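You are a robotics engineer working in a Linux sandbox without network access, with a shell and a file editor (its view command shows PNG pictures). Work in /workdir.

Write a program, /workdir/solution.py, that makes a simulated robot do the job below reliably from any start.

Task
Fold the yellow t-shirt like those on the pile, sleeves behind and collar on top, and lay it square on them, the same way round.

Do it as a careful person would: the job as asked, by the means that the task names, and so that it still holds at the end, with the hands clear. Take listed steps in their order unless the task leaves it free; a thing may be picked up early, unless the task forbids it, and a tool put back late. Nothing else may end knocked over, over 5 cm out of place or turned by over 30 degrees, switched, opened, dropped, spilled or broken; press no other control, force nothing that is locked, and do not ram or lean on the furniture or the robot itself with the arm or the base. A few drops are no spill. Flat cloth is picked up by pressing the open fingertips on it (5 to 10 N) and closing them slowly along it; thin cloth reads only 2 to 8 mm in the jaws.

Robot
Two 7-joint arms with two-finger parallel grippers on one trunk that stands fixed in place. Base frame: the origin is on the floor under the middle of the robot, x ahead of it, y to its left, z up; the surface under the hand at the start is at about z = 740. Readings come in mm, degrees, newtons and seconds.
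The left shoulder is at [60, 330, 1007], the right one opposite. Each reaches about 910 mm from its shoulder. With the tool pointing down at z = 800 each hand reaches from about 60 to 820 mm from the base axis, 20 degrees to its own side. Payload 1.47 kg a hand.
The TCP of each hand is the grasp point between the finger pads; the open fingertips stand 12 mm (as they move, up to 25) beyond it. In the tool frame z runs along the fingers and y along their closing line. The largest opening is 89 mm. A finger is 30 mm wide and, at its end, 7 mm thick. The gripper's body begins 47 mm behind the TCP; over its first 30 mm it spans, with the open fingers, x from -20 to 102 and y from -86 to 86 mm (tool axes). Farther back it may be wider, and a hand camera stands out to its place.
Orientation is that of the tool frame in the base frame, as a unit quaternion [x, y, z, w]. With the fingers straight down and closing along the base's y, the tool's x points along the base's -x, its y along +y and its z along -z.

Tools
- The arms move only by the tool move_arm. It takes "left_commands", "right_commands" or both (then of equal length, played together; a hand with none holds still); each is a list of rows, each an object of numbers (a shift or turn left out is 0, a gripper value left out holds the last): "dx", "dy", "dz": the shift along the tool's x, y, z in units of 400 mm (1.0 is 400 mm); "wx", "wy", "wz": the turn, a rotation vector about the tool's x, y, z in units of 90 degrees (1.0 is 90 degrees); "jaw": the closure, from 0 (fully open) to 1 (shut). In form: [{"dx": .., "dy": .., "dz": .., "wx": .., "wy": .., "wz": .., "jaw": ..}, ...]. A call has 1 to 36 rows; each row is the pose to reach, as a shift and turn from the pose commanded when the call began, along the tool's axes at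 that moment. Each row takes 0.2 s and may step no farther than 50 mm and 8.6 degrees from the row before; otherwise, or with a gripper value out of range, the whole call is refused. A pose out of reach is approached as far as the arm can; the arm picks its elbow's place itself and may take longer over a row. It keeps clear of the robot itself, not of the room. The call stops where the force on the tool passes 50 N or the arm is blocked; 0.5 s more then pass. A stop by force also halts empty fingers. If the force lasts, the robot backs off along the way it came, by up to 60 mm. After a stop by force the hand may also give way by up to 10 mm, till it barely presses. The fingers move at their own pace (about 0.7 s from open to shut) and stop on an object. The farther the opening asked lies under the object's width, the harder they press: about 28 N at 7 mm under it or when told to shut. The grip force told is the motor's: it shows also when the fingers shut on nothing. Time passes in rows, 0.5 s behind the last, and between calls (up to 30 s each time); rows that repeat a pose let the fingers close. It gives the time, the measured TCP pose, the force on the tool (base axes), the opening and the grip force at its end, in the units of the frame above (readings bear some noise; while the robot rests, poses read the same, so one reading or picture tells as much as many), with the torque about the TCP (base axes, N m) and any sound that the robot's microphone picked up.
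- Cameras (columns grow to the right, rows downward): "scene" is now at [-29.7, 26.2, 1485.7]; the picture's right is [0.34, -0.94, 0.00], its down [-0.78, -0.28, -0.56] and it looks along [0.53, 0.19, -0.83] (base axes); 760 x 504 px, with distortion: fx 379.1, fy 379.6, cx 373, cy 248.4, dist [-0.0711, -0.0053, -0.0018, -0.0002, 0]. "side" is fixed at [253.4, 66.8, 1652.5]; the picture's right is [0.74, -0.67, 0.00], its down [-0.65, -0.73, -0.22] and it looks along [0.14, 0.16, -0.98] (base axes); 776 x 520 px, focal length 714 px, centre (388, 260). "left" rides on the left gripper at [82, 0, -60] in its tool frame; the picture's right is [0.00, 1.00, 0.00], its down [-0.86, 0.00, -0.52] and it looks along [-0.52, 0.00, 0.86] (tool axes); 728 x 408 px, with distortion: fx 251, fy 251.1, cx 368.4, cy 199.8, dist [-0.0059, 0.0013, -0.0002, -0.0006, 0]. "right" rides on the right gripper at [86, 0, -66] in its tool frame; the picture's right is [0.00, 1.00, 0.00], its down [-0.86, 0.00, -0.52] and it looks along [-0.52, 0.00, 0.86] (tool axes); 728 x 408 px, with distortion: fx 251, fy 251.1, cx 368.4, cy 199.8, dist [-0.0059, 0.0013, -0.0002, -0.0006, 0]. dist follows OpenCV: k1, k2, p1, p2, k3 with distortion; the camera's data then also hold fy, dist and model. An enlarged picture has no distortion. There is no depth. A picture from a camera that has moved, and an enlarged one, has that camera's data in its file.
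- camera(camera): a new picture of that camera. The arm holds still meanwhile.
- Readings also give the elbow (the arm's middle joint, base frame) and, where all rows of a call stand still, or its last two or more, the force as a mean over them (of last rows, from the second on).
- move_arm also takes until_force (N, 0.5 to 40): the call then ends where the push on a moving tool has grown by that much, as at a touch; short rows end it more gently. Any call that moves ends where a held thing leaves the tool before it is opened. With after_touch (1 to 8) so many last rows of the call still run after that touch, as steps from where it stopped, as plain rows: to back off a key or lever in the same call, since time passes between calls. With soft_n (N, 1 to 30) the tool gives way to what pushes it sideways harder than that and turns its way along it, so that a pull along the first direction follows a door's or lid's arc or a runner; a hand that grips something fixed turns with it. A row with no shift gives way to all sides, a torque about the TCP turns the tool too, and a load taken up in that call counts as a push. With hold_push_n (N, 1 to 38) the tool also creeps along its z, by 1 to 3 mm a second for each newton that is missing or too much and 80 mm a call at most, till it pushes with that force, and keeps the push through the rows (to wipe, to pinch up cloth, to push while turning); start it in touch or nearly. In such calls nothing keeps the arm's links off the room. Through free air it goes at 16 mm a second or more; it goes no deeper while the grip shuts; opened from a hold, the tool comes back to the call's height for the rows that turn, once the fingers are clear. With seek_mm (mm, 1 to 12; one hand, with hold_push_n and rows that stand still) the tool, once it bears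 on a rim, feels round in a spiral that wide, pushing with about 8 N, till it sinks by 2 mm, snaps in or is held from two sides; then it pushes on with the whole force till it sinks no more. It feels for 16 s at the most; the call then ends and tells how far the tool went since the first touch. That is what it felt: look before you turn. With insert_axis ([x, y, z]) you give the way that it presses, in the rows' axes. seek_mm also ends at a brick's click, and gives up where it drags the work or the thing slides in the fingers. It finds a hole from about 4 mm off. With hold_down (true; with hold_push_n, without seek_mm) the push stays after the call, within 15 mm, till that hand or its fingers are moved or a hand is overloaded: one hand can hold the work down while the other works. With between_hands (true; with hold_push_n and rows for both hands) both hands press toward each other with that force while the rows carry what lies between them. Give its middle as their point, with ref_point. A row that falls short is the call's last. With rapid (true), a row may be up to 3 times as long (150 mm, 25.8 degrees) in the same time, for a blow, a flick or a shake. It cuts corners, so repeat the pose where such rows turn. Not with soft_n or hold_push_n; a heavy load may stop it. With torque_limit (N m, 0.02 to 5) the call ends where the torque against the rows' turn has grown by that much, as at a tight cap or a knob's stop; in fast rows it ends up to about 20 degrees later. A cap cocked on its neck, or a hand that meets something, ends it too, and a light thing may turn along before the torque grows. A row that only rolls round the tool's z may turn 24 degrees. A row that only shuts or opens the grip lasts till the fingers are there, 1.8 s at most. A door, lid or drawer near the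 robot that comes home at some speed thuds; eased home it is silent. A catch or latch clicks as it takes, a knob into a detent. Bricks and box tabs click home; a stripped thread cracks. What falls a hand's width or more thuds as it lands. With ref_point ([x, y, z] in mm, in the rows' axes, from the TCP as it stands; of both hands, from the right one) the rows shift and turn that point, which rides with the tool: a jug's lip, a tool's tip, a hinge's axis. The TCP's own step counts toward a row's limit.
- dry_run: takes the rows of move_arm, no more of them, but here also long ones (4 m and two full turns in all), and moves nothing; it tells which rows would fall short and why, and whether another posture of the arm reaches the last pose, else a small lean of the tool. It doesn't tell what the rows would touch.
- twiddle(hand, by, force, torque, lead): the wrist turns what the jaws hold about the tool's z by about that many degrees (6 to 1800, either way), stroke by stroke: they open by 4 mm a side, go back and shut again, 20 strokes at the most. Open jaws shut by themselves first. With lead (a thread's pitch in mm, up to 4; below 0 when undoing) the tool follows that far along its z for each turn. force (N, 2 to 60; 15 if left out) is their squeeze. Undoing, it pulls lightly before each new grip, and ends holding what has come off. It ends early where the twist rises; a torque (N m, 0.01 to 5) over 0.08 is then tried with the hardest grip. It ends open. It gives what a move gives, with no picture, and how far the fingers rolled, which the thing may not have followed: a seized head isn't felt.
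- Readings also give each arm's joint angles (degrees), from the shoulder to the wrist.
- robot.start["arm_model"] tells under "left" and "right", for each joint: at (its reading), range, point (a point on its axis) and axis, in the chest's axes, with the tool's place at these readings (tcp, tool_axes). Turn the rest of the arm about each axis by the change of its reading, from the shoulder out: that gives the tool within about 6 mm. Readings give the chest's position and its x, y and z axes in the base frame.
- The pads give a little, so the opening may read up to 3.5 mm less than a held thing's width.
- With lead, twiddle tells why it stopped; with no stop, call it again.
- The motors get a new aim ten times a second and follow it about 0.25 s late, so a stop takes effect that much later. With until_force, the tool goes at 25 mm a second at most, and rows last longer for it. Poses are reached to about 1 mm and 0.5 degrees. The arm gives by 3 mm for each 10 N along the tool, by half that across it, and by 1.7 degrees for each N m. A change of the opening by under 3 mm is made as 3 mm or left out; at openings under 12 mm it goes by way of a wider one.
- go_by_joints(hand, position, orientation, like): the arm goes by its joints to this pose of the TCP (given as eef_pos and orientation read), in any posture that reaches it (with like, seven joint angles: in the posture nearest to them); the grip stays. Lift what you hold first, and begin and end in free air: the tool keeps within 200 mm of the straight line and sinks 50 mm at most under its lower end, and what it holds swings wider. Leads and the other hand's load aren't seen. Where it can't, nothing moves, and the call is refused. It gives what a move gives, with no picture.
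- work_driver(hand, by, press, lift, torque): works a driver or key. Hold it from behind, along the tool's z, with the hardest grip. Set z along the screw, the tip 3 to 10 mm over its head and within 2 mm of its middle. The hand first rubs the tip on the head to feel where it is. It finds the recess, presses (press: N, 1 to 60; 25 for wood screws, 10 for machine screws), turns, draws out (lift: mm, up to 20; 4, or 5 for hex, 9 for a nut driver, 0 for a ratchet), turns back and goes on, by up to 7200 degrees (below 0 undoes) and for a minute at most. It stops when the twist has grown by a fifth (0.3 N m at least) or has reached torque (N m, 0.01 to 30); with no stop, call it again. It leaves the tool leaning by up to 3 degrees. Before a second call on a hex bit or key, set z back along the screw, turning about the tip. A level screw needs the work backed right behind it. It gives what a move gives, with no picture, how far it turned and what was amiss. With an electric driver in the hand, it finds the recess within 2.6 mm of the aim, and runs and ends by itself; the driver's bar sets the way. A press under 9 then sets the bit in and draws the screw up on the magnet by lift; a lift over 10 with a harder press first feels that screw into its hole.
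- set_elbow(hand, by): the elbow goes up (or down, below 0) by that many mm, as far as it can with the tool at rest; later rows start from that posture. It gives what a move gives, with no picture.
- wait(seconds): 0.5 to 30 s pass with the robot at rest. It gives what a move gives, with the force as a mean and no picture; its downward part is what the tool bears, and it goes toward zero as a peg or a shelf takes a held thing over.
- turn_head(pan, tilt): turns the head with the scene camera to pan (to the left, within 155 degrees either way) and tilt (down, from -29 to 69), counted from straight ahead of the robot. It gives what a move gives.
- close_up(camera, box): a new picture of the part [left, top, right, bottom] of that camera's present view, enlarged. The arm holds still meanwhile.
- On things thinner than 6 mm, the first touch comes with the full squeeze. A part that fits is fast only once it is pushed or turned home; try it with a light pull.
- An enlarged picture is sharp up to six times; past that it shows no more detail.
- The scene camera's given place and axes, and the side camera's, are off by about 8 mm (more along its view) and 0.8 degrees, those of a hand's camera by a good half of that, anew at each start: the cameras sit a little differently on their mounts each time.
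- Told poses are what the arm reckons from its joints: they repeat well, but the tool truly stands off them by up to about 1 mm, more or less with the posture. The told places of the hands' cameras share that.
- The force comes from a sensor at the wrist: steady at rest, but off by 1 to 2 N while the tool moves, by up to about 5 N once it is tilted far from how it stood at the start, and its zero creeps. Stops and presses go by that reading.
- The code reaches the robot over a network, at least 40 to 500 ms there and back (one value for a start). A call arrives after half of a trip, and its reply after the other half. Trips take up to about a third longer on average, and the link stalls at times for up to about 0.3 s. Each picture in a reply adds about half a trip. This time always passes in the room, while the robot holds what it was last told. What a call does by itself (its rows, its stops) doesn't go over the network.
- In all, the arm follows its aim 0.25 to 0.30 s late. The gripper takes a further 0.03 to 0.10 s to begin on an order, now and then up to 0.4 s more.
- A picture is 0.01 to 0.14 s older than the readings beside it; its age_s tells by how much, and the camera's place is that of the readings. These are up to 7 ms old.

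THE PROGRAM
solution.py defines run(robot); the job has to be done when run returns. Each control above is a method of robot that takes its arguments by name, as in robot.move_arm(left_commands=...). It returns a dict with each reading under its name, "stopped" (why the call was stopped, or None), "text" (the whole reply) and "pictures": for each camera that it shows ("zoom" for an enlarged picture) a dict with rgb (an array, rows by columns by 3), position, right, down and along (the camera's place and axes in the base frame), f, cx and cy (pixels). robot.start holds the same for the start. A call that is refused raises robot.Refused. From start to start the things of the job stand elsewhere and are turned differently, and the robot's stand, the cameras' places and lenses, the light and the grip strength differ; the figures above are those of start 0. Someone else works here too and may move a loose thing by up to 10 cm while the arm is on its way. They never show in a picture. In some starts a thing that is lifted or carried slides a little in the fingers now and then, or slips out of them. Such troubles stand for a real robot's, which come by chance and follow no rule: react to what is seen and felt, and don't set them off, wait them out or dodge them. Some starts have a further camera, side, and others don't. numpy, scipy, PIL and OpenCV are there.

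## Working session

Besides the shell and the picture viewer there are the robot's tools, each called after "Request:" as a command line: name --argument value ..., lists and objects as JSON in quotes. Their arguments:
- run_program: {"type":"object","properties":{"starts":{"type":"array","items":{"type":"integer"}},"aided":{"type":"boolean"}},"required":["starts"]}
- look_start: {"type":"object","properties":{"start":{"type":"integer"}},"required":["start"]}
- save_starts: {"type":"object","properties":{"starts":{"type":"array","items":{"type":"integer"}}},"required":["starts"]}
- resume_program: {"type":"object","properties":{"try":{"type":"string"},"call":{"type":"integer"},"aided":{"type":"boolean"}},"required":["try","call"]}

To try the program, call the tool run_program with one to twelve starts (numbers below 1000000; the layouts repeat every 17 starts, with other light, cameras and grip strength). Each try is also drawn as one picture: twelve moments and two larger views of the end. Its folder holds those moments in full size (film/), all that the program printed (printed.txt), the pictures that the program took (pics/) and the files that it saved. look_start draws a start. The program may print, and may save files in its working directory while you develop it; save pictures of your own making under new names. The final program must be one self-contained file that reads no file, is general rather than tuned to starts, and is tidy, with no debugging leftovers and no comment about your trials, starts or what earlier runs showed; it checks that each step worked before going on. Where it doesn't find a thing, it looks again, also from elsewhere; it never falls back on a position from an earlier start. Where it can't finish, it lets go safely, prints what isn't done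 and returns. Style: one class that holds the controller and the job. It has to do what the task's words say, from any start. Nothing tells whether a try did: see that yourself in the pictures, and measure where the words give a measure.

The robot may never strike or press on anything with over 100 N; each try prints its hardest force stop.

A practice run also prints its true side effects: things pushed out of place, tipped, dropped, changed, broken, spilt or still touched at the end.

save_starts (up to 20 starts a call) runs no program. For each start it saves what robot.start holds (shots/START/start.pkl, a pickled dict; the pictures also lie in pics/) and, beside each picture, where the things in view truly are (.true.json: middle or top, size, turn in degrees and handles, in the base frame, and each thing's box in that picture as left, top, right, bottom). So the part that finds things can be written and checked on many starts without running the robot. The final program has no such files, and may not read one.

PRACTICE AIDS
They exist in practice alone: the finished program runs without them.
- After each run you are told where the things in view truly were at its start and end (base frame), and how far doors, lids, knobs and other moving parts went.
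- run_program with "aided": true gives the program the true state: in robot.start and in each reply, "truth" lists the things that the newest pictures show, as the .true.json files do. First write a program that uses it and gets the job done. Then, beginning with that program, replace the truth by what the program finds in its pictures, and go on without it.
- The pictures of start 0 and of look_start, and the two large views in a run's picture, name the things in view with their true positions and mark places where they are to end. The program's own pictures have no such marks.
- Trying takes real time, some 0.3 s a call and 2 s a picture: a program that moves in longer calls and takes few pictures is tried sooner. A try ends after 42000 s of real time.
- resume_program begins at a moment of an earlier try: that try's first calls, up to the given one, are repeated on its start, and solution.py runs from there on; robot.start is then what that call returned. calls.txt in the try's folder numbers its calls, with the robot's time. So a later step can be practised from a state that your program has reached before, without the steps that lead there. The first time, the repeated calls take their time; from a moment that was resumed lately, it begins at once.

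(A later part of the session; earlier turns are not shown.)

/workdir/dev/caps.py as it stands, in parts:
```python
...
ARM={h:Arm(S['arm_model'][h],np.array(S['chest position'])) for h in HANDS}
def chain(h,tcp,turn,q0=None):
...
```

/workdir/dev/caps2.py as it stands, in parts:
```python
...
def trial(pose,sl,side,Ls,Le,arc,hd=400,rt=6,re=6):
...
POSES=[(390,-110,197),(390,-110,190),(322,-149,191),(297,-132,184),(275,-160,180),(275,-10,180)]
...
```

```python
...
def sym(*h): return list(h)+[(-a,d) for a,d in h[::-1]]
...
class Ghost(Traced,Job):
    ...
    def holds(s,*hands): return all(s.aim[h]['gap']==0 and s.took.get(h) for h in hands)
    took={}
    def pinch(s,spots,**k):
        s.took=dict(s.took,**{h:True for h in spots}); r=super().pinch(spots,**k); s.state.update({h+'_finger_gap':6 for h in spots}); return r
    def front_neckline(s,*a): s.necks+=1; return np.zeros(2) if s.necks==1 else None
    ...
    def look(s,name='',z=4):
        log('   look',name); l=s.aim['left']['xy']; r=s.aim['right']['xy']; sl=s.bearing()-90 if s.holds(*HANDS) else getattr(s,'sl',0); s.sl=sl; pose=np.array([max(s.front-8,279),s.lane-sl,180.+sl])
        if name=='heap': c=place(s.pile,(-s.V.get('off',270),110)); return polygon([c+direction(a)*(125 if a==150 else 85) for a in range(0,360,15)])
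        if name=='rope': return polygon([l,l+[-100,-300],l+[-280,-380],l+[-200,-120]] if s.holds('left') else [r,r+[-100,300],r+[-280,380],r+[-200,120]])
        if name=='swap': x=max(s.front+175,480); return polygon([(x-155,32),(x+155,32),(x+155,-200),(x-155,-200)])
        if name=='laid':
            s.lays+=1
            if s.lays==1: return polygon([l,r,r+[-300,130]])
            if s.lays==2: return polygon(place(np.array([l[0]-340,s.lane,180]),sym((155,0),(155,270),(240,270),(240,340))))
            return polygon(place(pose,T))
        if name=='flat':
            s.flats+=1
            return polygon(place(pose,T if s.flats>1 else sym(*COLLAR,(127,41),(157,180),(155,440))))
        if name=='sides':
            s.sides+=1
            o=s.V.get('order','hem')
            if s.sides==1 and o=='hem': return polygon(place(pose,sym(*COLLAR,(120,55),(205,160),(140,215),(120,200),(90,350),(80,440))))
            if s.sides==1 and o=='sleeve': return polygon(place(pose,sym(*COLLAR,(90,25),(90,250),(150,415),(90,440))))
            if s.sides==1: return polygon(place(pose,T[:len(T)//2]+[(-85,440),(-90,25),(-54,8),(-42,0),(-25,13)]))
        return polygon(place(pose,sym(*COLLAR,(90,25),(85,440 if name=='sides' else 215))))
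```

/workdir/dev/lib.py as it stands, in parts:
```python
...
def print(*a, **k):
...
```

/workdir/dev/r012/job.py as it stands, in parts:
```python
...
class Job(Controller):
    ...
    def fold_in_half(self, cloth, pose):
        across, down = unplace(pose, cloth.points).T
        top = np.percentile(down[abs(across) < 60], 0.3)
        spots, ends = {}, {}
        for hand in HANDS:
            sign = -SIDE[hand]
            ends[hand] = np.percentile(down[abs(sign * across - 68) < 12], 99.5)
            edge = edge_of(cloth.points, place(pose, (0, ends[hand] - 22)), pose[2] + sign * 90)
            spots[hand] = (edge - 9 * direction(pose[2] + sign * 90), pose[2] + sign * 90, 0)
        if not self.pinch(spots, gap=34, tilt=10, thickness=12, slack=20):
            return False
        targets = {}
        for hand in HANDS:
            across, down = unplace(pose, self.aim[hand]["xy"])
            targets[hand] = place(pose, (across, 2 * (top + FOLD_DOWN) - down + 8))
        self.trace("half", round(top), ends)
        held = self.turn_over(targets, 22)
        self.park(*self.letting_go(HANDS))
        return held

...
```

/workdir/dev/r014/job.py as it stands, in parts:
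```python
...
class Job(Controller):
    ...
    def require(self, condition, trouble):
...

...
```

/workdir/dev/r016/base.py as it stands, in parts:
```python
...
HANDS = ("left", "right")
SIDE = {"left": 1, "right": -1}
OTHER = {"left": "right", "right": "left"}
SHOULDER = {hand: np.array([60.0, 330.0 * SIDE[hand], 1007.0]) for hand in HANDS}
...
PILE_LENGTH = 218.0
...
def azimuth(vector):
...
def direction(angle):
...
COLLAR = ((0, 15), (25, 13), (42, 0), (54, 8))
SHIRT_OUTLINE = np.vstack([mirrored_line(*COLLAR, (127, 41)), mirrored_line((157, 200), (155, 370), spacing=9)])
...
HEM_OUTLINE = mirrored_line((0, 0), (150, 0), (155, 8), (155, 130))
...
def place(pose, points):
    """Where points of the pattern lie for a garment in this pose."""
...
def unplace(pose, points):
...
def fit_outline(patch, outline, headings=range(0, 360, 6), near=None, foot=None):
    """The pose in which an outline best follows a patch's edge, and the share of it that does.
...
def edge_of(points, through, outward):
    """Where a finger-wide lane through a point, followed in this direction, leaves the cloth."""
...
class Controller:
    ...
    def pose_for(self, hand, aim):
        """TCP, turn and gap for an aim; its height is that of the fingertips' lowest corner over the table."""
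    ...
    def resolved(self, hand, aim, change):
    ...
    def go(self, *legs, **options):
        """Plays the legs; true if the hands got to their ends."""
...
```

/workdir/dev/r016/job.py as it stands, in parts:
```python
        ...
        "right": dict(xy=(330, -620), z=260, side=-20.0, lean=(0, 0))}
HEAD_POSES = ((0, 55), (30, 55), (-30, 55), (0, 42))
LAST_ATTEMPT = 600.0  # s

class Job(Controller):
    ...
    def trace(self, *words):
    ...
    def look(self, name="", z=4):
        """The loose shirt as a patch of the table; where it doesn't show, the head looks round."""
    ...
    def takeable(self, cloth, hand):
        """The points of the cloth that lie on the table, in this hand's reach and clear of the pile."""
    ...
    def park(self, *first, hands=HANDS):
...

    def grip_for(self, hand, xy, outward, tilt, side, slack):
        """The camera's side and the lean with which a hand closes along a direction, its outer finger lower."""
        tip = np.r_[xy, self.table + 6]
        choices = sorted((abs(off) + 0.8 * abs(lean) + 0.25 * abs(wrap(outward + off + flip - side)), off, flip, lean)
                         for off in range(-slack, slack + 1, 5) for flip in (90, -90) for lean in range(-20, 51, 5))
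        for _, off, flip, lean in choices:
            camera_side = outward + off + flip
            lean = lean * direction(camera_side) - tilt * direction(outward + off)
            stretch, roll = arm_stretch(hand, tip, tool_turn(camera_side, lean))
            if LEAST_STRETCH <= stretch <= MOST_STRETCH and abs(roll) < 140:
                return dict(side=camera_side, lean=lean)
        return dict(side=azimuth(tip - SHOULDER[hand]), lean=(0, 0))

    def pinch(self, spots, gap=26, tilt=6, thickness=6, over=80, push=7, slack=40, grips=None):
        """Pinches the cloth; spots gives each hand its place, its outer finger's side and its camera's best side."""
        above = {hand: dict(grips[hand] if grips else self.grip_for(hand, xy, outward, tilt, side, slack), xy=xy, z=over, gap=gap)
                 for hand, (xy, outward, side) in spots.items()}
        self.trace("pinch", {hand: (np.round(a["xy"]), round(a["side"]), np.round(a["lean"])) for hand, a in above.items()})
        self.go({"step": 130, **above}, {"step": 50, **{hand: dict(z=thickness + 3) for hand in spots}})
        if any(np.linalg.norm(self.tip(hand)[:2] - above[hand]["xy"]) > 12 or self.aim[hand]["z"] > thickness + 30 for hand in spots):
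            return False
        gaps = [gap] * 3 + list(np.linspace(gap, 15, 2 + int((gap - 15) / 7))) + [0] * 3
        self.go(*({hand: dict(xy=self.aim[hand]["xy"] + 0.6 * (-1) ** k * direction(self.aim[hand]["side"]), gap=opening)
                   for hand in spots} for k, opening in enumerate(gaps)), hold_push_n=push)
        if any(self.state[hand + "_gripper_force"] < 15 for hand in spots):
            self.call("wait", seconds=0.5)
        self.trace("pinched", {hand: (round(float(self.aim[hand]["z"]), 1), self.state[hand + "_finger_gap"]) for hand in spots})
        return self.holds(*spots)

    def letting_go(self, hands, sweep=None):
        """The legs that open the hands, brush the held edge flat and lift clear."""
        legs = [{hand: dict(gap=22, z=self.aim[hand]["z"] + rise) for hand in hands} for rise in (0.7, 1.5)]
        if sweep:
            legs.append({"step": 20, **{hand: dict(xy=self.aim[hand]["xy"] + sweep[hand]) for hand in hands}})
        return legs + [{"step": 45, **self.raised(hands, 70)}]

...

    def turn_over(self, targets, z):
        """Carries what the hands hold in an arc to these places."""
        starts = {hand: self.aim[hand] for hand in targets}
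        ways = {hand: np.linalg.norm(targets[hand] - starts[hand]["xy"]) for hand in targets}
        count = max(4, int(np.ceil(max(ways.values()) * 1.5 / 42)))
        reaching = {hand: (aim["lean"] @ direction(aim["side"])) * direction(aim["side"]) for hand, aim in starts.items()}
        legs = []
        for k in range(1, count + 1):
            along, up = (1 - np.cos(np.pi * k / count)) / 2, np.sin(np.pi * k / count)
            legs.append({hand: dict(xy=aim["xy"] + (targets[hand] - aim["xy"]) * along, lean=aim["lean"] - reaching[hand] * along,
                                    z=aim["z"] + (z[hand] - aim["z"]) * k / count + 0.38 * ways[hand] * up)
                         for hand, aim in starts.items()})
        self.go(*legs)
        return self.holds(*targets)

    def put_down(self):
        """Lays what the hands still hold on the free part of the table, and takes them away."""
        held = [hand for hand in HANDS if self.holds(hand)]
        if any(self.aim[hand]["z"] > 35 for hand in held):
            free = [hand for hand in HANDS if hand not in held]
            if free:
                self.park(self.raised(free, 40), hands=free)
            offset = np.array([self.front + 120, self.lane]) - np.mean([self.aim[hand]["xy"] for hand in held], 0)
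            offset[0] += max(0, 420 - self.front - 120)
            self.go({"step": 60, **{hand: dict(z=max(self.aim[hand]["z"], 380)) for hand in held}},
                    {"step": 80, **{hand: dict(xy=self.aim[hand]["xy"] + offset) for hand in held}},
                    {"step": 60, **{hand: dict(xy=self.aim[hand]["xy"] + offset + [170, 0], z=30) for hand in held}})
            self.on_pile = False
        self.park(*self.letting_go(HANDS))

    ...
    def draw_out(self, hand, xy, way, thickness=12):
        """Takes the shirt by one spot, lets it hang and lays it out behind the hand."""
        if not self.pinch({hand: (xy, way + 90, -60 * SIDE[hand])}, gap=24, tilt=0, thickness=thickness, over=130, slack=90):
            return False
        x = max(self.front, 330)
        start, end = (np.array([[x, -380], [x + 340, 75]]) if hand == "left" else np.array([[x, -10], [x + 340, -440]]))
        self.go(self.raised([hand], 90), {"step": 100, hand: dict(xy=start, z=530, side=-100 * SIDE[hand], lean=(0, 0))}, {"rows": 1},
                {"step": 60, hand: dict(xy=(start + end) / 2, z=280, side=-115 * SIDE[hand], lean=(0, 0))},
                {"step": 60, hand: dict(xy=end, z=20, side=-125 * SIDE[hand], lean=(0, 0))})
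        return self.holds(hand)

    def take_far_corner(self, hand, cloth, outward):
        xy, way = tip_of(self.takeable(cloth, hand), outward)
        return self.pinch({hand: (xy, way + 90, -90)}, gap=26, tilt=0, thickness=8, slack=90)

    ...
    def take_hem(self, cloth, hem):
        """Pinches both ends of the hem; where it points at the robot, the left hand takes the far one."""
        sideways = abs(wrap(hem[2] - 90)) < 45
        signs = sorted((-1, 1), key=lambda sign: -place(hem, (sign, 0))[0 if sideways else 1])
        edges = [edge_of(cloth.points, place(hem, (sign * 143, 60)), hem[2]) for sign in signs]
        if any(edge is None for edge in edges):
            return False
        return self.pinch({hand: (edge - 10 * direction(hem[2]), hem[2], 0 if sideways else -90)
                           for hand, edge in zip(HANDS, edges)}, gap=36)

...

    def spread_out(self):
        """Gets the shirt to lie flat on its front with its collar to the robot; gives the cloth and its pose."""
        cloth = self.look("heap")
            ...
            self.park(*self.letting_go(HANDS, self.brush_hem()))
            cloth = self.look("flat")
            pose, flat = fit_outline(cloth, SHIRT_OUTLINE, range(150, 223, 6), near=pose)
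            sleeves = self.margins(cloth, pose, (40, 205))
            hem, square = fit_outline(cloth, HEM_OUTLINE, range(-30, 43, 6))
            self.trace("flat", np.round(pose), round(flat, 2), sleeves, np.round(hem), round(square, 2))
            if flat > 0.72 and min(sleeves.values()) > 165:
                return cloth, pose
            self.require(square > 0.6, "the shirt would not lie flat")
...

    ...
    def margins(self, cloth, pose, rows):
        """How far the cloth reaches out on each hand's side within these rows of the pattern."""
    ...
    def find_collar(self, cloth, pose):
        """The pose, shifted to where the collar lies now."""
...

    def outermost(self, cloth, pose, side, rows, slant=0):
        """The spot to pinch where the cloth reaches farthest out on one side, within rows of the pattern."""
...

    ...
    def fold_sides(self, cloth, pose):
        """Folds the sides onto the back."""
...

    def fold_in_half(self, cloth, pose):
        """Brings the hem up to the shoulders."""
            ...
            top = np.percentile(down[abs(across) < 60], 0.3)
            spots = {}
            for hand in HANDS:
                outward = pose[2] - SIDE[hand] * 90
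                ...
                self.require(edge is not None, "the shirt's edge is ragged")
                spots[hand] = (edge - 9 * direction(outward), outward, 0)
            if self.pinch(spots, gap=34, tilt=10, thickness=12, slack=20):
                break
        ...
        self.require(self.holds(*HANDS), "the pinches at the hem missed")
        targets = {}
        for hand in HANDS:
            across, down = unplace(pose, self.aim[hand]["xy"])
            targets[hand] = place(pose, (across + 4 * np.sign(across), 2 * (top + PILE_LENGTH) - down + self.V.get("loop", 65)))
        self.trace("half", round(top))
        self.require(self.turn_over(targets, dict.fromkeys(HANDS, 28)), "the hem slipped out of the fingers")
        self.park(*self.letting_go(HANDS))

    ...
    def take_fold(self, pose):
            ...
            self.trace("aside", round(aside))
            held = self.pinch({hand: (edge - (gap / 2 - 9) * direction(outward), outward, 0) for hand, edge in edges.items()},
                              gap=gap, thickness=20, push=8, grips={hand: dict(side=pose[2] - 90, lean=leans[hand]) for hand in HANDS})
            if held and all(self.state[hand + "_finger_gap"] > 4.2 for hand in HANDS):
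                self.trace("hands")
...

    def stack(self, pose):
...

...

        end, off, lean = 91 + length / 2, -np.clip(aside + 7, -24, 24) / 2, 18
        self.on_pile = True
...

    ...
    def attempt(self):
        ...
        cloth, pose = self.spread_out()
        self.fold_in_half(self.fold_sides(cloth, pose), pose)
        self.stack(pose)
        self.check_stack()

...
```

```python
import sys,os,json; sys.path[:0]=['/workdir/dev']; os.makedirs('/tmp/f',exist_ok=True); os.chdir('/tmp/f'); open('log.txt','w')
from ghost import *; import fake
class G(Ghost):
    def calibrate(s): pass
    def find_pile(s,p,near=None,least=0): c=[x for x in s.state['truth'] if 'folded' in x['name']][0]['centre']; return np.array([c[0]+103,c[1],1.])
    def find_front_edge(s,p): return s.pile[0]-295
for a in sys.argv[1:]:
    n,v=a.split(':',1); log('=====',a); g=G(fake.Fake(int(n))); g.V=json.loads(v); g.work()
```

View /workdir/dev/view/m.png

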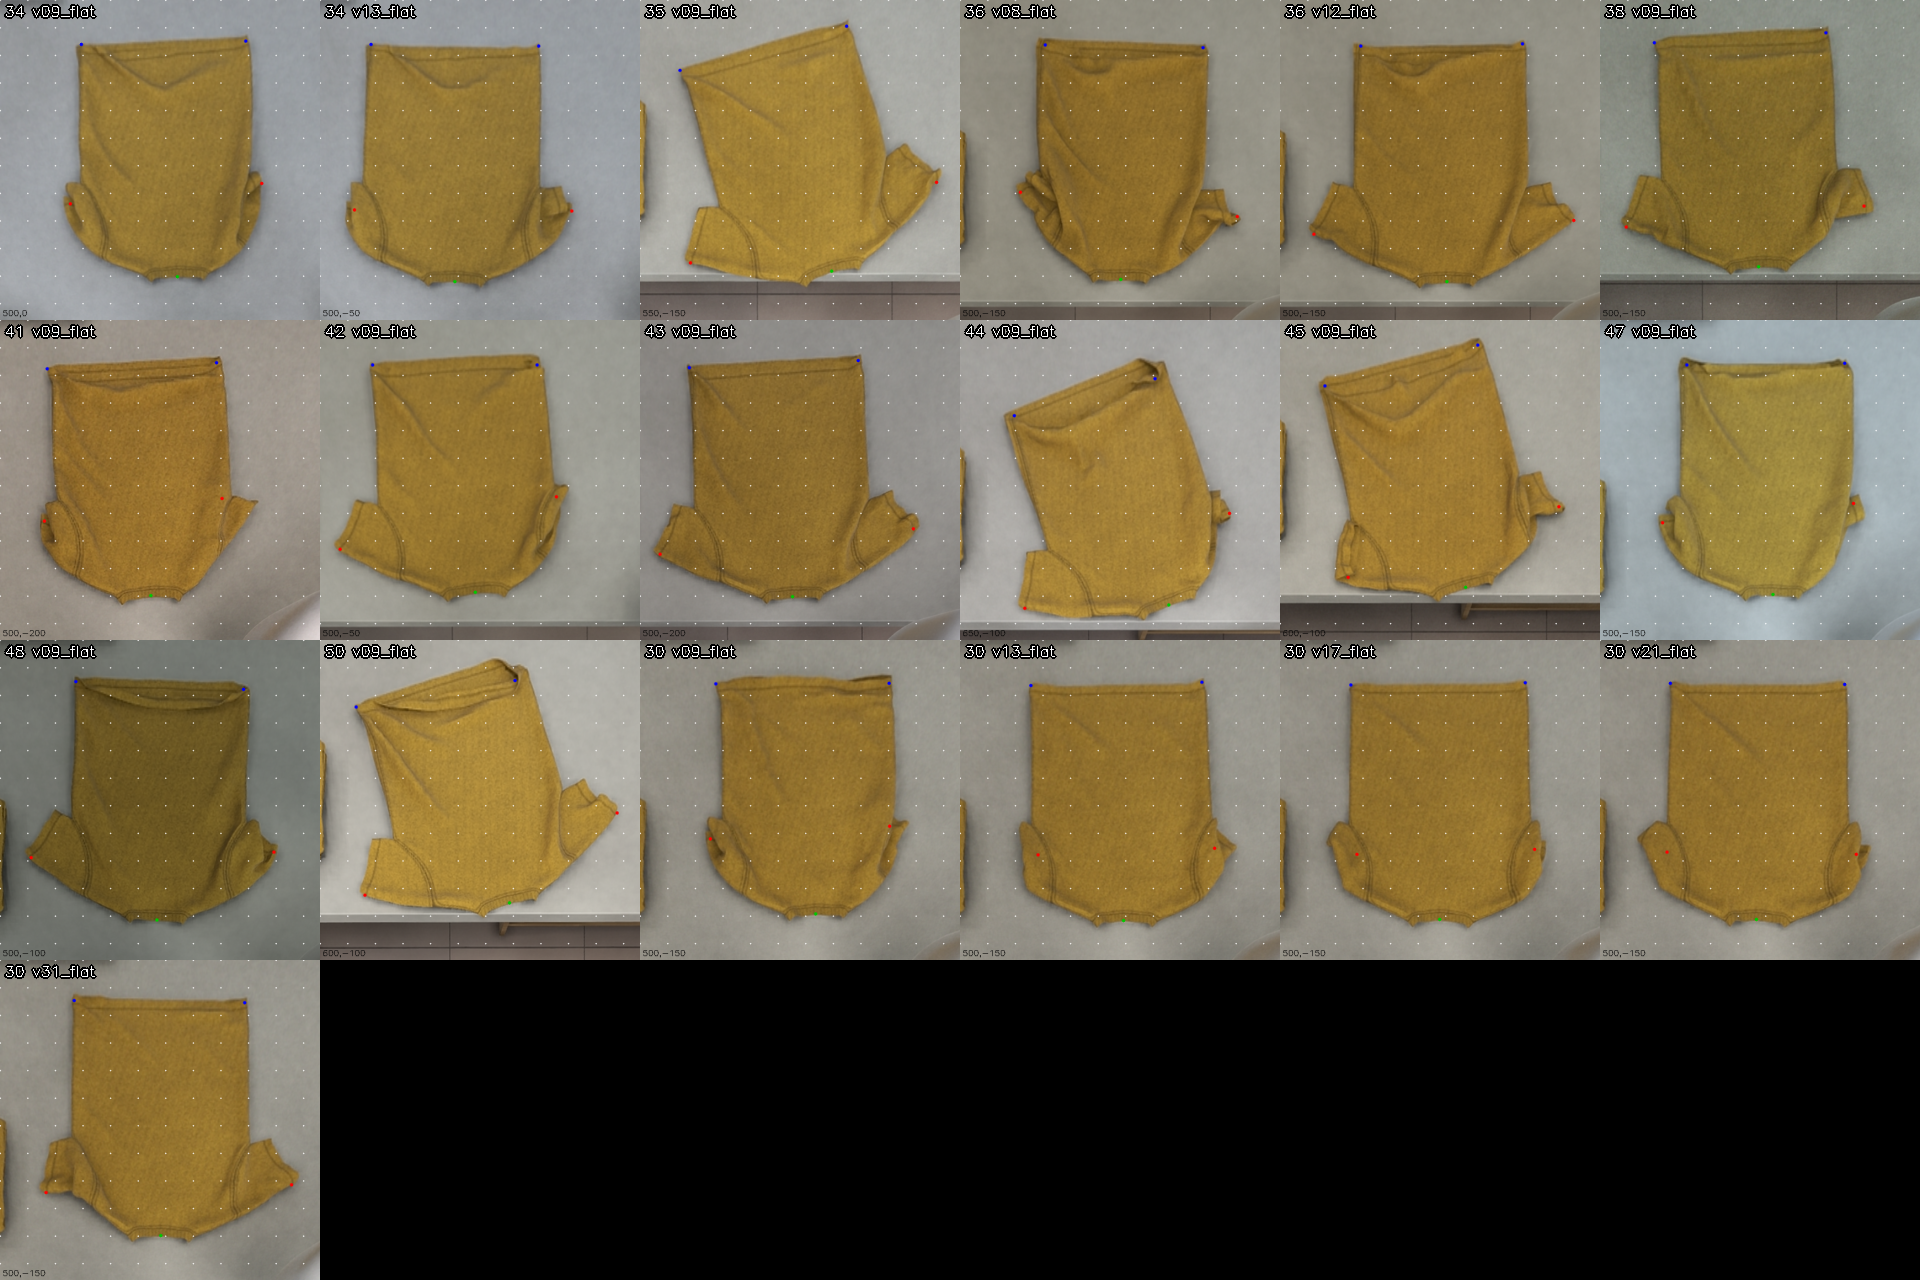

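```bash
cd /workdir/dev; cat > caps3.py <<'EOF'
from caps2 import *
for v in [(0,0,.3),(15,15,.3),(25,25,.3),(35,35,.3),(25,25,.3,400,6,25)]:
  for sl in [(233,105),(180,110)]:
    print(str(v).ljust(28),sl[0],' | '.join(trial(p,sl,'left',*v) for p in POSES))
EOF
python3 caps3.py; for f in ../runs/016_start{34,36,41,44}/log.txt; do echo == $f; awk '/move left/{p=1} /move right/{p=0} p' $f | grep -v "view\|pinched\|collar" | cut -c1-200 | head -16; done
```

```text
(0, 0, 0.3)                  233  67@0 e0  q 43/ 35 |  33@0 e0  q 31/ 35 |  75@0 e0  q 47/ 29 |  50@0 e0  q 45/ 28 |  46@0 e0  q 41/ 26 |  24@1 e0  q 49/ 31
(0, 0, 0.3)                  180 108@0 e0  q 43/ 37 |  79@0 e0  q 31/ 37 | 114@0 e0  q 47/ 31 |  92@0 e0  q 45/ 30 |  88@0 e0  q 41/ 28 |  50@1 e0  q 49/ 34
(15, 15, 0.3)                233 136@0 e0  q 43/ 13 | 102@0 e0  q 31/ 13 | 157@0 e0  q 47/  8 | 134@0 e0  q 45/  8 | 135@0 e0  q 41/  6 |  97@1 e0  q 49/ 13
(15, 15, 0.3)                180 168@0 e0  q 43/ 18 | 138@0 e0  q 31/ 18 | 187@0 e0  q 47/ 13 | 169@0 e0  q 45/ 13 | 168@0 e0  q 41/ 11 | 133@1 e0  q 49/ 18
(25, 25, 0.3)                233 177@2 e0  q 43/  3 | 143@2 e0  q 31/  4 | 185@2 e0  q 47/  1 | 173@2 e0  q 45/  2 | 163@2 e0  q 41/  1 | 148@1 e0  q 49/  7
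(25, 25, 0.3)                180 205@3 e0  q 43/ 10 | 165@5 e0  q 31/ 10 | 213@3 e0  q 47/  7 | 200@3 e0  q 45/  8 | 189@4 e0  q 41/  7 | 184@1 e0  q 49/ 12
(35, 35, 0.3)                233 183@2 e0  q 43/  4 | 148@2 e0  q 31/  5 | 192@2 e0  q 47/  4 | 176@2 e0  q 45/  5 | 168@2 e0  q 41/  0 | 182@2 e0  q 49/ 10
(35, 35, 0.3)                180 211@3 e0  q 43/ 11 | 174@3 e0  q 31/ 12 | 220@2 e0  q 47/ 11 | 207@2 e0  q 45/ 12 | 196@3 e0  q 41/ 12 | 206@3 e0  q 49/ 14
(25, 25, 0.3, 400, 6, 25)    233 181@0 e0  q 46/  3 | 147@0 e0  q 34/  4 | 189@2 e0  q 46/  1 | 177@2 e0  q 49/  2 | 167@2 e0  q 44/  1 | 150@1 e0  q 47/  7
(25, 25, 0.3, 400, 6, 25)    180 209@0 e0  q 46/ 10 | 177@0 e0  q 34/ 10 | 217@2 e0  q 46/  7 | 206@2 e0  q 49/  8 | 195@2 e0  q 44/  7 | 186@1 e0  q 47/ 12
== ../runs/016_start34/log.txt
   move left hem [-149.  400.] [-33. 400.]
   move left sleeve [-184.  109.] [ -2. 109.]
   pinch {'left': (array([672., 148.]), 0, array([-0., -6.])), 'right': (array([382., 185.]), -10, array([-1., -6.]))}
#49 move_arm rows 9 wall 56/1916 t=85.9
      l [671.  148.1  10.1] F [-0.1, -0.2, 0.2] gap 24.8 0.1 q [12, 44, 3, 86, 5, 49, 11]
      r [380.4 184.4  10.7] F [0.1, -0.5, -0.1] gap 25.2 0.0 q [-84, -61, 124, 82, 48, 70, 44]
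#50 move_arm rows 9 wall 102/2017 t=88.3
      l [674.7 144.1   1.5] F [-1.5, -0.8, 7.9] gap 2.4 27.9 q [12, 46, 3, 84, 5, 48, 11]
      r [383.1 183.4   2.7] F [-0.5, -0.9, 7.3] gap 6.4 2.9 q [-84, -62, 124, 82, 48, 69, 44]
#51 wait rows 0 wall 51/2068 t=89.4
#52 move_arm rows 7 wall 95/2163 t=91.4
      l [670.   34.3   5.8] F [0.6, 0.9, 3.5] gap 2.4 28.0 q [22, 53, 4, 72, 3, 53, 22]
      r [380.3   3.7   8. ] F [-0.4, 0.5, 2.5] gap 3.2 28.2 q [-71, -45, 115, 121, 48, 54, 25]
#53 move_arm rows 10 wall 76/2240 t=94.9
      l [329.4 501.6 258.5] F [0.1, -0.2, 0.0] gap 22.4 0.1 q [-7, -34, -20, 136, -11, 76, -1]
      r [ 331.7 -620.4  259.1] F [0.3, 0.1, 0.1] gap 22.4 0.0 q [-64, -16, 16, 124, 4, 72, -31]
== ../runs/016_start36/log.txt
   move left hem [-151.  400.] [-31. 400.]
   move left sleeve [-234.  109.] [ 39. 109.]
   pinch {'left': (array([667.,   2.]), 1, array([ 0., -6.])), 'right': (array([375.,  79.]), -9, array([-1., -6.]))}
#48 move_arm rows 8 wall 43/1965 t=91.6
      l [667.5   3.2   7.3] F [-0.2, -0.1, 0.1] gap 24.4 0.1 q [13, 58, 23, 67, -17, 57, 36]
      r [375.7  78.2   9.4] F [-0.6, 0.0, 0.1] gap 25.2 0.0 q [16, 37, 42, 110, -34, 52, 86]
#49 move_arm rows 9 wall 94/2060 t=94.2
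      l [669.   -1.2   1.9] F [-1.5, -0.2, 7.2] gap 1.7 25.4 q [13, 58, 23, 66, -17, 55, 36]
      r [374.9  79.5   1.4] F [-1.5, -1.7, 8.2] gap 2.3 27.8 q [17, 38, 41, 109, -35, 52, 86]
#50 move_arm rows 10 wall 112/2172 t=97.1
      l [ 668.6 -115.3    7.8] F [-0.9, 0.0, 2.7] gap 1.7 25.1 q [23, 63, 22, 60, -18, 46, 43]
      r [ 380.2 -194.9    9.2] F [0.0, 0.0, 1.7] gap 2.3 27.7 q [-18, 4, 42, 150, -15, 31, 46]
#51 move_arm rows 12 wall 78/2250 t=101.2
      l [326.7 498.4 257.1] F [-0.2, 0.1, 0.0] gap 21.5 0.0 q [-31, -32, -1, 137, 0, 75, -12]
      r [ 329.5 -618.5  260.3] F [-0.5, -0.5, -0.2] gap 21.5 0.0 q [-40, -16, -6, 124, -2, 72, -26]
   pile (0.92, array([548. , 218.1,   0.2]))
== ../runs/016_start41/log.txt
   move left hem [-149.  400.] [-21. 400.]
   move left sleeve [-183.  122.] [ -3. 122.]
   pinch {'left': (array([671.,  -9.]), 3, array([ 0., -6.])), 'right': (array([391.,   8.]), -7, array([-1., -6.]))}
#38 move_arm rows 8 wall 17/1371 t=70.2
      l [670.7  -8.5   6.7] F [-0.4, 0.2, -0.1] gap 24.9 0.1 q [7, 62, 36, 64, -30, 60, 44]
      r [389.4   9.6  12.8] F [-0.2, -0.2, -0.2] gap 24.9 0.0 q [1, 32, 48, 120, -36, 49, 80]
#39 move_arm rows 9 wall 80/1451 t=72.9
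      l [672.9 -11.6   1.8] F [-1.0, 0.4, 6.9] gap 2.4 28.3 q [8, 64, 35, 63, -30, 59, 43]
      r [393.3   7.7   2.4] F [-0.8, -0.6, 7.1] gap 2.4 27.9 q [2, 33, 47, 120, -38, 48, 80]
#40 move_arm rows 7 wall 80/1531 t=75.1
      l [ 677.9 -137.6    8.5] F [0.1, 0.5, 2.3] gap 2.4 27.8 q [18, 67, 32, 59, -33, 42, 52]
      r [ 400.9 -171.5    9.5] F [-0.2, 0.4, 0.6] gap 2.4 27.7 q [-28, 13, 54, 144, -27, 35, 55]
#41 move_arm rows 11 wall 72/1602 t=79.3
      l [327.1 498.8 261.3] F [0.2, 0.0, -0.2] gap 21.6 0.0 q [-50, -33, 14, 136, 8, 76, -20]
      r [ 328.9 -619.6  259.7] F [-0.1, -0.2, -0.1] gap 22.5 0.1 q [-51, -16, 4, 124, 1, 72, -28]
   pile (0.94, array([498.6, 217.2,  -0.1]))
== ../runs/016_start44/log.txt
   move left hem [-144.  400.] [-25. 400.]
   move left sleeve [-236.  103.] [ 39. 103.]
   pinch {'left': (array([736.,  95.]), 21, array([ 7., -4.])), 'right': (array([426.,  76.]), 11, array([ 1., -6.]))}
#39 move_arm rows 8 wall 44/1560 t=76.7
      l [736.5  94.4  14.8] F [0.0, -0.3, 0.3] gap 24.4 0.1 q [8, 57, 17, 66, -16, 51, 47]
      r [423.8  76.   11.3] F [-0.2, 0.3, -0.2] gap 25.2 0.1 q [12, 42, 44, 104, -40, 55, 65]
#40 move_arm rows 9 wall 98/1658 t=79.5
      l [738.6  92.8   3.2] F [-0.8, 0.3, 6.5] gap 2.4 28.2 q [9, 59, 17, 64, -16, 51, 47]
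      r [426.7  76.3   2.1] F [-0.1, 0.4, 6.0] gap 2.0 26.9 q [13, 43, 42, 103, -41, 54, 65]
#41 move_arm rows 10 wall 154/1812 t=82.4
      l [777.7 -15.1  11.3] F [-0.1, -0.2, 3.7] gap 2.0 27.9 q [14, 65, 17, 61, -16, 31, 52]
      r [ 522.2 -182.4    8.7] F [-0.3, 0.0, 1.0] gap 2.0 26.9 q [-20, 29, 42, 122, -38, 44, 36]
#42 move_arm rows 12 wall 109/1921 t=86.6
      l [331.1 500.4 259.4] F [-0.1, -0.6, 0.0] gap 22.4 0.0 q [-37, -31, 4, 136, 2, 75, -14]
      r [ 330.3 -618.7  260.2] F [-0.1, 0.4, 0.1] gap 22.0 0.1 q [-62, -16, 14, 124, 4, 72, -30]
   pile (0.81, array([697.4, 267.5,   0.1]))
```

```bash
cd /workdir/dev; cp job.py job_016.py; python3 - <<'EOF'
import re
s=open('job.py').read()
def rep(a,b,n=1):
    global s
    assert s.count(a)==n,(a,s.count(a)); s=s.replace(a,b)
def between(a,b,new):
    global s
    i=s.index(a); j=s.index(b,i); s=s[:i]+new+s[j:]

between('    def pinch(self','        self.trace("pinch"','''    def pinch(self, grips, gap=26, thickness=6, over=80, push=7):
        """Presses the open fingertips on the cloth and closes them slowly along it; true if every hand holds some."""
        above = {hand: dict(grip, z=over, gap=gap) for hand, grip in grips.items()}
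''')
i=s.index('        self.trace("pinch"'); j=s.index('    def letting_go'); s=s[:i]+s[i:j].replace('spots','grips')+s[j:]
between('    def grip_for(self','        tip = np.r_[xy, self.table + 6]','''    def grip_at(self, hand, xy, outward, side=0, tilt=6, slack=40):
        """A grip that closes about along a direction, its outer finger lower and its camera near this side."""
''')
rep('return dict(side=camera_side, lean=lean)','return dict(xy=xy, side=camera_side, lean=lean)')
rep('return dict(side=azimuth(tip - SHOULDER[hand]), lean=(0, 0))','return dict(xy=xy, side=azimuth(tip - SHOULDER[hand]), lean=(0, 0))')
rep('self.pinch({hand: (xy, way + 90, -60 * SIDE[hand])}, gap=24, tilt=0, thickness=thickness, over=130, slack=90)',
    'self.pinch({hand: self.grip_at(hand, xy, way + 90, -60 * SIDE[hand], tilt=0, slack=90)}, 24, thickness, over=130)')
rep('self.pinch({hand: (xy, way + 90, -90)}, gap=26, tilt=0, thickness=8, slack=90)','self.pinch({hand: self.grip_at(hand, xy, way + 90, -90, tilt=0, slack=90)}, thickness=8)')
rep('''self.pinch({hand: (edge - 10 * direction(hem[2]), hem[2], 0 if sideways else -90)''','''self.pinch({hand: self.grip_at(hand, edge - 10 * direction(hem[2]), hem[2], 0 if sideways else -90)''')
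rep('spots[hand] = (edge - 9 * direction(outward), outward, 0)','grips[hand] = self.grip_at(hand, edge - 9 * direction(outward), outward, tilt=10, slack=20)')
rep('            spots = {}\n','            grips = {}\n')
rep('self.pinch(spots, gap=34, tilt=10, thickness=12, slack=20)','self.pinch(grips, gap=34, thickness=12)')
between('            held = self.pinch({hand: (edge - (gap / 2 - 9)','            if held and all','''            held = self.pinch({hand: dict(xy=edge - (gap / 2 - 9) * direction(outward), side=pose[2] - 90, lean=leans[hand])
                               for hand, edge in edges.items()}, gap, thickness=20, push=8)
''')
between('    def turn_over(self','    def put_down','''    def turn_over(self, ends, bow):
        """Carries what the hands hold to these aims, in arcs that rise by this share of their span."""
        starts = {hand: self.aim[hand] for hand in ends}
        spans = {hand: np.linalg.norm(ends[hand]["xy"] - starts[hand]["xy"]) for hand in ends}
        count = max(4, int(np.ceil(max(spans.values()) / 28)))
        legs = []
        for k in range(1, count + 1):
            along, up = (1 - np.cos(np.pi * k / count)) / 2, np.sin(np.pi * k / count)
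            legs.append({hand: dict(xy=start["xy"] + (ends[hand]["xy"] - start["xy"]) * along,
                                    lean=start["lean"] + (ends[hand]["lean"] - start["lean"]) * along,
                                    z=start["z"] + (ends[hand]["z"] - start["z"]) * k / count + bow * spans[hand] * up)
                         for hand, start in starts.items()})
        return self.go(*legs)

    def uprighted(self, hand):
        """The hand's lean without the part that it takes for reaching."""
        aim = self.aim[hand]
        return aim["lean"] - (aim["lean"] @ direction(aim["side"])) * direction(aim["side"])

''')
rep('''            targets[hand] = place(pose, (across + 4 * np.sign(across), 2 * (top + PILE_LENGTH) - down + self.V.get("loop", 65)))
''','''            ends[hand] = dict(xy=place(pose, (across + 4 * np.sign(across), 2 * (top + PILE_LENGTH) - down + self.V.get("loop", 65))),
                              z=28, lean=self.uprighted(hand))
''')
rep('        targets = {}\n','        ends = {}\n')
rep('self.require(self.turn_over(targets, dict.fromkeys(HANDS, 28)), "the hem slipped out of the fingers")','self.require(self.turn_over(ends, 0.38) and self.holds(*HANDS), "the hem slipped out of the fingers")')

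between('''            cloth = self.look("flat")''','''            hem, square = fit_outline(cloth, HEM_OUTLINE, range(-30, 43, 6))''','''            cloth, pose, flat, sleeves = self.look_at_spread(pose)
            if flat > 0.6 and sleeves < 215:
                self.draw_sleeves(cloth, pose)
                cloth, pose, flat, sleeves = self.look_at_spread(pose)
''')
between('''            self.trace("flat", np.round(pose)''','''                return cloth, pose''','''            if flat > 0.75 and sleeves > 175:
''')
rep('''    def spread_out(self):''','''    def look_at_spread(self, pose):
        """The cloth, its pose, the share of its outline that fits the pattern, and how far its shorter sleeve reaches."""
        cloth = self.look("flat")
        pose, flat = fit_outline(cloth, SHIRT_OUTLINE, range(150, 223, 6), near=pose)
        self.trace("flat", np.round(pose), round(flat, 2), self.margins(cloth, pose, SLEEVE_ROWS))
        return cloth, pose, flat, min(self.margins(cloth, pose, SLEEVE_ROWS).values())

    def draw_sleeves(self, cloth, pose):
        """Pulls the sleeves apart till the shoulders lie taut."""
        outward = {hand: pose[2] - SIDE[hand] * 100 for hand in HANDS}
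        held = self.pinch({hand: self.grip_at(hand, self.outermost(cloth, pose, hand, hand, SLEEVE_ROWS, -10), outward[hand])
                           for hand in HANDS})
        if held:
            self.go({hand: dict(z=14) for hand in HANDS})
            self.go({"step": 5, **{hand: dict(xy=place(pose, (-SIDE[hand] * 245, 102))) for hand in HANDS}}, until_force=2.0)
            self.trace("drawn", [unplace(pose, self.aim[hand]["xy"]).round() for hand in HANDS])
        self.park(*self.letting_go(HANDS))

    def spread_out(self):''')
between('    def outermost(self','    def fold_in_half','''    def outermost(self, cloth, pose, side, hand, rows, slant=0):
        """The spot for a hand to pinch where the cloth reaches farthest out on one side, within rows of the pattern."""
        points = self.takeable(cloth, hand)
        down = unplace(pose, points)[:, 1]
        points = points[(down > rows[0]) & (down < rows[1])]
        self.require(len(points) > 100, "the shirt has shifted")
        outward = pose[2] - SIDE[side] * (90 + slant)
        reach = points @ direction(outward)
        edge = edge_of(points, points[reach > reach.max() - 14].mean(0), outward)
        self.require(edge is not None, "the shirt's edge is ragged")
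        return edge - 5 * direction(outward)

    def side_move(self, cloth, pose, side, hand, rows):
        """The grip with which a hand takes the hem's corner or the sleeve of one side, and the aim to which it takes it."""
        sign, sleeve = -SIDE[side], rows == SLEEVE_ROWS
        spot = self.outermost(cloth, pose, side, hand, rows if sleeve else (385, 415), -15 if sleeve else 0)
        across, down = unplace(pose, spot) * [sign, 1]
        if sleeve:
            across, z = self.V.get("sleeve_sum", 216) - min(across + self.V.get("slack", 10), 235), 12 if side == "left" else 17
        else:
            across, z = self.V.get("hem_sum", 184) - max(across, 145), 10
        across -= 6 if side == "right" else 0
        self.trace("move", side, hand, unplace(pose, spot).round(), round(sign * across))
        if hand == side:
            grip = self.grip_at(hand, spot, pose[2] + sign * (100 if sleeve else 90), slack=70)
        else:
            camera_side = azimuth(spot - SHOULDER[hand][:2]) + 25 * SIDE[hand]
            grip = dict(xy=spot, side=camera_side,
                        lean=UNDERPASS_LEAN[hand] * direction(camera_side) - 6 * direction(camera_side - 90 * SIDE[hand]))
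        return grip, dict(xy=place(pose, (sign * across, down)), z=z)

    def fold_side(self, cloth, pose, side):
        """Turns one side onto the back; its own hand takes the hem's corner, the other one the sleeve under that arm."""
        for attempt in range(5):
            parts = [rows for rows in (HEM_ROWS, SLEEVE_ROWS) if self.margins(cloth, pose, rows)[side] > 125]
            if not parts:
                return cloth, pose
            self.require(attempt < 4, "a side would not stay folded")
            hands = [side, OTHER[side]][:len(parts) if attempt < 2 else 1]
            moves = {hand: self.side_move(cloth, pose, side, hand, rows) for hand, rows in zip(hands, parts)}
            sweep = None
            if self.pinch({hand: grip for hand, (grip, _) in moves.items()}):
                ends = {hand: dict(end, lean=self.aim[hand]["lean"] if (hand, side) == ("left", "right") else self.uprighted(hand))
                        for hand, (_, end) in moves.items()}
                if not self.turn_over(ends, self.V.get("bow", 0.3)):
                    for hand in reversed(hands):
                        self.turn_over({hand: ends[hand]}, 0.1)
                sweep = dict.fromkeys(hands, 25 * SIDE[side] * direction(pose[2] + 90))
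            self.park(*self.letting_go(hands, sweep))
            cloth = self.look("sides", 6)
            now = self.find_collar(cloth, pose)
            self.trace("collar", unplace(pose, now[:2]).round(), [self.margins(cloth, now, rows) for rows in ((50, 150), (150, 300), (300, 420))])
            pose = now

''')
rep('''        self.fold_in_half(self.fold_sides(cloth, pose), pose)
''','''        now = pose
        for side in HANDS:
            cloth, now = self.fold_side(cloth, now, side)
        self.fold_in_half(cloth, pose)
''')
rep('''LAST_ATTEMPT''','''LAST_ATTEMPT''',2)
rep('''HEAD_POSES = ((0''','''UNDERPASS_LEAN = {"left": 45, "right": 15}
SLEEVE_ROWS = (40, 215)
HEM_ROWS = (340, 470)
HEAD_POSES = ((0''')
rep('end, off, lean = 91 + length / 2','end, off, lean = 93 + length / 2')
open('job.py','w').write(s)
g=open('ghost.py').read()
g=g.replace("def pinch(s,spots,**k):","def pinch(s,spots,*a,**k):").replace("super().pinch(spots,**k)","super().pinch(spots,*a,**k)").replace("s.V.get('order','hem')","'both'")
g=g.replace("T if s.flats>1 else sym(*COLLAR,(127,41),(157,180),(155,440))","T if s.flats>1 else sym(*COLLAR,(127,41),(185,150),(157,180),(155,440))")
open('ghost.py','w').write(g)
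EOF
cd ..; python3 dev/t_ghost.py '0:{}' '1:{}' '7:{}' '10:{}' '4:{}' '2:{}'; grep -E "=====|SHORT|REFUSED|TROUBLE|move (left|right) |NOT|drawn" /tmp/f/log.txt | cut -c1-200
```

```text
===== 0:{}
   drawn [array([-245.,  102.]), array([245., 102.])]
   move left left [-150.  400.] -34
   move left right [-233.  106.] 19
   move right right [150. 400.] 28
   move right left [233. 107.] -25
#53 move_arm rows 12 wall 0/5 t=109.0 SHORT left [ 330.  500. 1025.] 22 5 q [ -32.   -1.    0.  109. -175.  -73.  168.]
#54 move_arm rows 8 wall 0/5 t=111.4 SHORT left [391. 430. 995.] 14 3 q [ -17.    5.   -1.  107. -175.  -69.  175.] SHORT left [452. 361. 966.] 0 9 q [  -3.   15.   -5.   99. -175.  -67.  175.] SHORT 
#55 move_arm rows 10 wall 0/6 t=114.2 SHORT left [697.  82. 783.] 81 16 q [  28.   85.  -67.   27. -101.  -81.  168.] SHORT left [695.  82. 783.] 81 16 q [  28.   85.  -67.   27. -102.  -81.  168.] SH
#56 wait rows 0 wall 0/6 t=114.2 SHORT left [697.  82. 783.] 81 16 q [  28.   85.  -67.   27. -101.  -81.  168.] SHORT left [695.  82. 783.] 81 16 q [  28.   85.  -67.   27. -102.  -81.  168.] SHORT l
#57 move_arm rows 12 wall 1/6 t=117.4 SHORT left [690.  82. 813.] 80 17 q [  28.   82.  -67.   27. -103.  -84.  169.] SHORT left [674.  83. 843.] 73 17 q [  28.   80.  -66.   27. -105.  -87.  169.] SH
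#58 move_arm rows 9 wall 0/7 t=120.0 SHORT left [374.  86. 796.] 0 13 q [  43.   24.  -16.  117. -154.  -38.  175.] SHORT left [374.  86. 797.] 0 13 q [  43.   24.  -16.  117. -154.  -38.  175.] SHORT
#59 move_arm rows 8 wall 0/7 t=122.4 SHORT left [356. 429. 995.] 18 16 q [ -20.   -0.    0.  113. -175.  -69.  175.] SHORT left [382. 358. 966.] 6 38 q [   0.    5.   -8.  113. -175.  -67.  175.] SHOR
#60 move_arm rows 12 wall 1/8 t=125.6 SHORT left [487.  74. 795.] 1 83 q [  52.   67.  -58.   74. -115.  -83.  175.] SHORT left [487.  73. 795.] 1 84 q [  52.   67.  -58.   74. -115.  -83.  175.] SHOR
#61 wait rows 0 wall 0/8 t=125.6 SHORT left [487.  74. 795.] 1 83 q [  52.   67.  -58.   74. -115.  -83.  175.] SHORT left [487.  73. 795.] 1 84 q [  52.   67.  -58.   74. -115.  -83.  175.] SHORT lef
#62 move_arm rows 10 wall 0/8 t=128.4 SHORT left [472.  74. 813.] 1 82 q [  56.   64.  -61.   80. -115.  -83.  175.] SHORT left [456.  75. 836.] 1 80 q [  60.   61.  -65.   85. -116.  -85.  175.] SHOR
#64 move_arm rows 17 wall 1/9 t=132.6 SHORT left [ 338.  106. 1041.] 71 74 q [  88.   61. -112.  102. -123.  -95.  175.] SHORT left [ 350.  135. 1041.] 67 68 q [  85.   60. -113.  104. -124.  -95.  17
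#65 move_arm rows 13 wall 1/10 t=136.0 SHORT left [ 519.  540. 1020.] 61 61 q [ -16.   60.  -57.   28. -131.  -95.  175.] SHORT left [519. 540. 998.] 25 59 q [ -19.   54.  -34.   37. -148.  -95.  175.
#66 move_arm rows 13 wall 1/11 t=139.4 SHORT left [287. 535. 825.] 0 3 q [ -64.   10.   -2.  137. -146.  -39.  175.] SHORT left [287. 535. 826.] 0 3 q [ -64.   10.   -2.  137. -146.  -40.  175.] SHORT
===== 1:{}
   drawn [array([-245.,  102.]), array([245., 102.])]
   move left left [-151.  400.] -33
   move left right [-232.  105.] 19
   move right right [153. 400.] 25
   move right left [231. 105.] -25
===== 7:{}
   drawn [array([-245.,  102.]), array([245., 102.])]
   move left left [-151.  400.] -33
   move left right [-233.  105.] 19
   move right right [150. 400.] 28
   move right left [232. 107.] -25
===== 10:{}
   drawn [array([-245.,  102.]), array([245., 102.])]
   move left left [-151.  400.] -33
   move left right [-232.  106.] 19
   move right right [153. 400.] 25
   move right left [233. 105.] -25
===== 4:{}
   drawn [array([-245.,  102.]), array([245., 102.])]
   move left left [-151.  400.] -33
   move left right [-233.  106.] 19
   move right right [151. 401.] 27
   move right left [233. 107.] -25
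===== 2:{}
   drawn [array([-245.,  102.]), array([245., 102.])]
   move left left [-151.  400.] -33
   move left right [-233.  105.] 19
   move right right [150. 400.] 28
   move right left [232. 107.] -25
```

```bash
cd /workdir/dev; cat > caps4.py <<'EOF'
from caps2 import *
print(ARM['left'].rng)
for z in (10,85):
 for off in (25,0):
  print('z',z,'off',off)
  for r in (400,450,500,550,600,650,700,750,800):
    row=[]
    q=None
    for L in range(0,61,10):
        xy=SHOULDER['left'][:2]+r*direction(-50); cs=-50+off
        a=g.resolved('left',dict(side=cs,lean=(0,0),gap=0,z=z,xy=xy),dict(lean=L*direction(cs)-6*direction(cs-90)))
        q,_,e=chain('left',*g.pose_for('left',a)[:2],q); row.append(f"{q[4]:5.0f},{q[5]:4.0f}")
    print(r,' |'.join(row))
EOF
python3 caps4.py
```

```text
[[-175.  175.]
 [-116.  118.]
 [-175.  175.]
 [  -3.  181.]
 [-175.  175.]
 [ -95.  178.]
 [-175.  175.]]
z 10 off 25
400   -10,  32 |  -28,  22 |  -60,  16 |  -93,  18 | -111,  27 | -120,  40 | -122,  55
450    -9,  36 |  -25,  24 |  -54,  17 |  -87,  18 | -109,  26 | -120,  38 | -124,  52
500    -8,  40 |  -22,  28 |  -47,  19 |  -80,  18 | -105,  25 | -119,  36 | -125,  49
550    -8,  45 |  -19,  32 |  -41,  22 |  -72,  19 |  -99,  24 | -116,  33 | -125,  46
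600    -7,  51 |  -17,  37 |  -35,  26 |  -64,  21 |  -92,  23 | -112,  31 | -123,  43
650    -6,  59 |  -15,  43 |  -30,  30 |  -55,  23 |  -84,  23 | -106,  29 | -120,  40
700    -6,  59 |  -13,  51 |  -25,  36 |  -47,  26 |  -74,  24 |  -99,  28 | -116,  37
750    -8,  46 |  -14,  46 |  -21,  44 |  -39,  32 |  -64,  26 |  -90,  27 | -110,  34
800   -11,  30 |  -20,  30 |  -29,  32 |  -36,  34 |  -53,  30 |  -79,  27 | -102,  32
z 10 off 0
400   -13,  29 |  -25,  14 |  -73,   3 | -138,   5 | -160,  17 | -166,  34 | -168,  53
450   -11,  32 |  -21,  17 |  -59,   4 | -128,   3 | -158,  15 | -166,  31 | -169,  49
500   -10,  36 |  -18,  21 |  -45,   7 |   42, -17 |   18, -36 |   12, -56 |   10, -75
550    -9,  41 |  -15,  25 |  -33,  10 |   52, -11 |   20, -31 |   13, -49 |   10, -67
600    -8,  47 |  -13,  30 |  -25,  14 |  -72,   3 | -137,   5 | -162,  18 | -169,  36
650    -7,  54 |  -11,  36 |  -19,  19 |  -51,   5 |   34, -19 |   16, -36 |   11, -53
700    -7,  59 |   -9,  43 |  -15,  25 |  -34,   9 |   31, -12 |   19, -30 |   12, -46
750    -9,  46 |   -9,  46 |  -12,  33 |  -23,  15 |  -65,   3 |   26, -23 |   14, -38
800   -13,  30 |  -13,  30 |  -13,  30 |  -16,  23 |  -38,   7 |   34, -13 |   18, -30
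z 85 off 25
400    -7,  45 |  -18,  35 |  -35,  26 |  -61,  22 |  -88,  25 | -103,  33 | -104,  41
450    -7,  47 |  -17,  36 |  -34,  27 |  -61,  22 |  -88,  24 | -106,  32 | -116,  45
500    -7,  50 |  -16,  38 |  -33,  28 |  -58,  22 |  -86,  24 | -106,  31 | -118,  43
550    -7,  55 |  -15,  42 |  -30,  31 |  -54,  24 |  -82,  24 | -104,  30 | -117,  41
600    -6,  60 |  -14,  46 |  -27,  34 |  -49,  26 |  -77,  24 | -100,  29 | -116,  38
650    -6,  67 |  -13,  51 |  -24,  38 |  -44,  28 |  -70,  25 |  -95,  28 | -113,  36
700    -6,  64 |  -12,  59 |  -22,  44 |  -38,  32 |  -63,  26 |  -89,  27 | -109,  34
750    -7,  52 |  -13,  52 |  -19,  52 |  -33,  37 |  -55,  29 |  -81,  27 | -103,  32
800   -10,  37 |  -17,  38 |  -24,  39 |  -31,  40 |  -46,  34 |  -71,  29 |  -95,  31
z 85 off 0
400    -9,  42 |  -13,  29 |  -23,  15 |  -66,   1 | -110,  -0 | -110,  -0 | -110,  -0
450    -9,  44 |  -13,  30 |  -23,  15 |  -65,   2 | -138,   3 | -161,  17 | -167,  33
500    -8,  47 |  -12,  32 |  -21,  17 |  -57,   3 | -131,   3 | -160,  15 | -167,  31
550    -8,  51 |  -11,  35 |  -19,  19 |  -47,   5 | -119,   2 | -157,  13 | -167,  29
600    -7,  56 |  -10,  39 |  -16,  23 |  -37,   8 |   59, -15 |   19, -33 |   12, -51
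650    -7,  62 |   -9,  44 |  -14,  27 |  -28,  11 |  -82,   2 | -145,   6 | -165,  21
700    -7,  64 |   -8,  51 |  -12,  33 |  -22,  16 |  -61,   3 |   28, -22 |   14, -39
750    -8,  52 |   -8,  52 |  -10,  40 |  -17,  21 |  -41,   6 |   40, -16 |   17, -32
800   -11,  37 |  -11,  37 |  -11,  37 |  -13,  30 |  -26,  12 |  -70,  -0 |   22, -25
```

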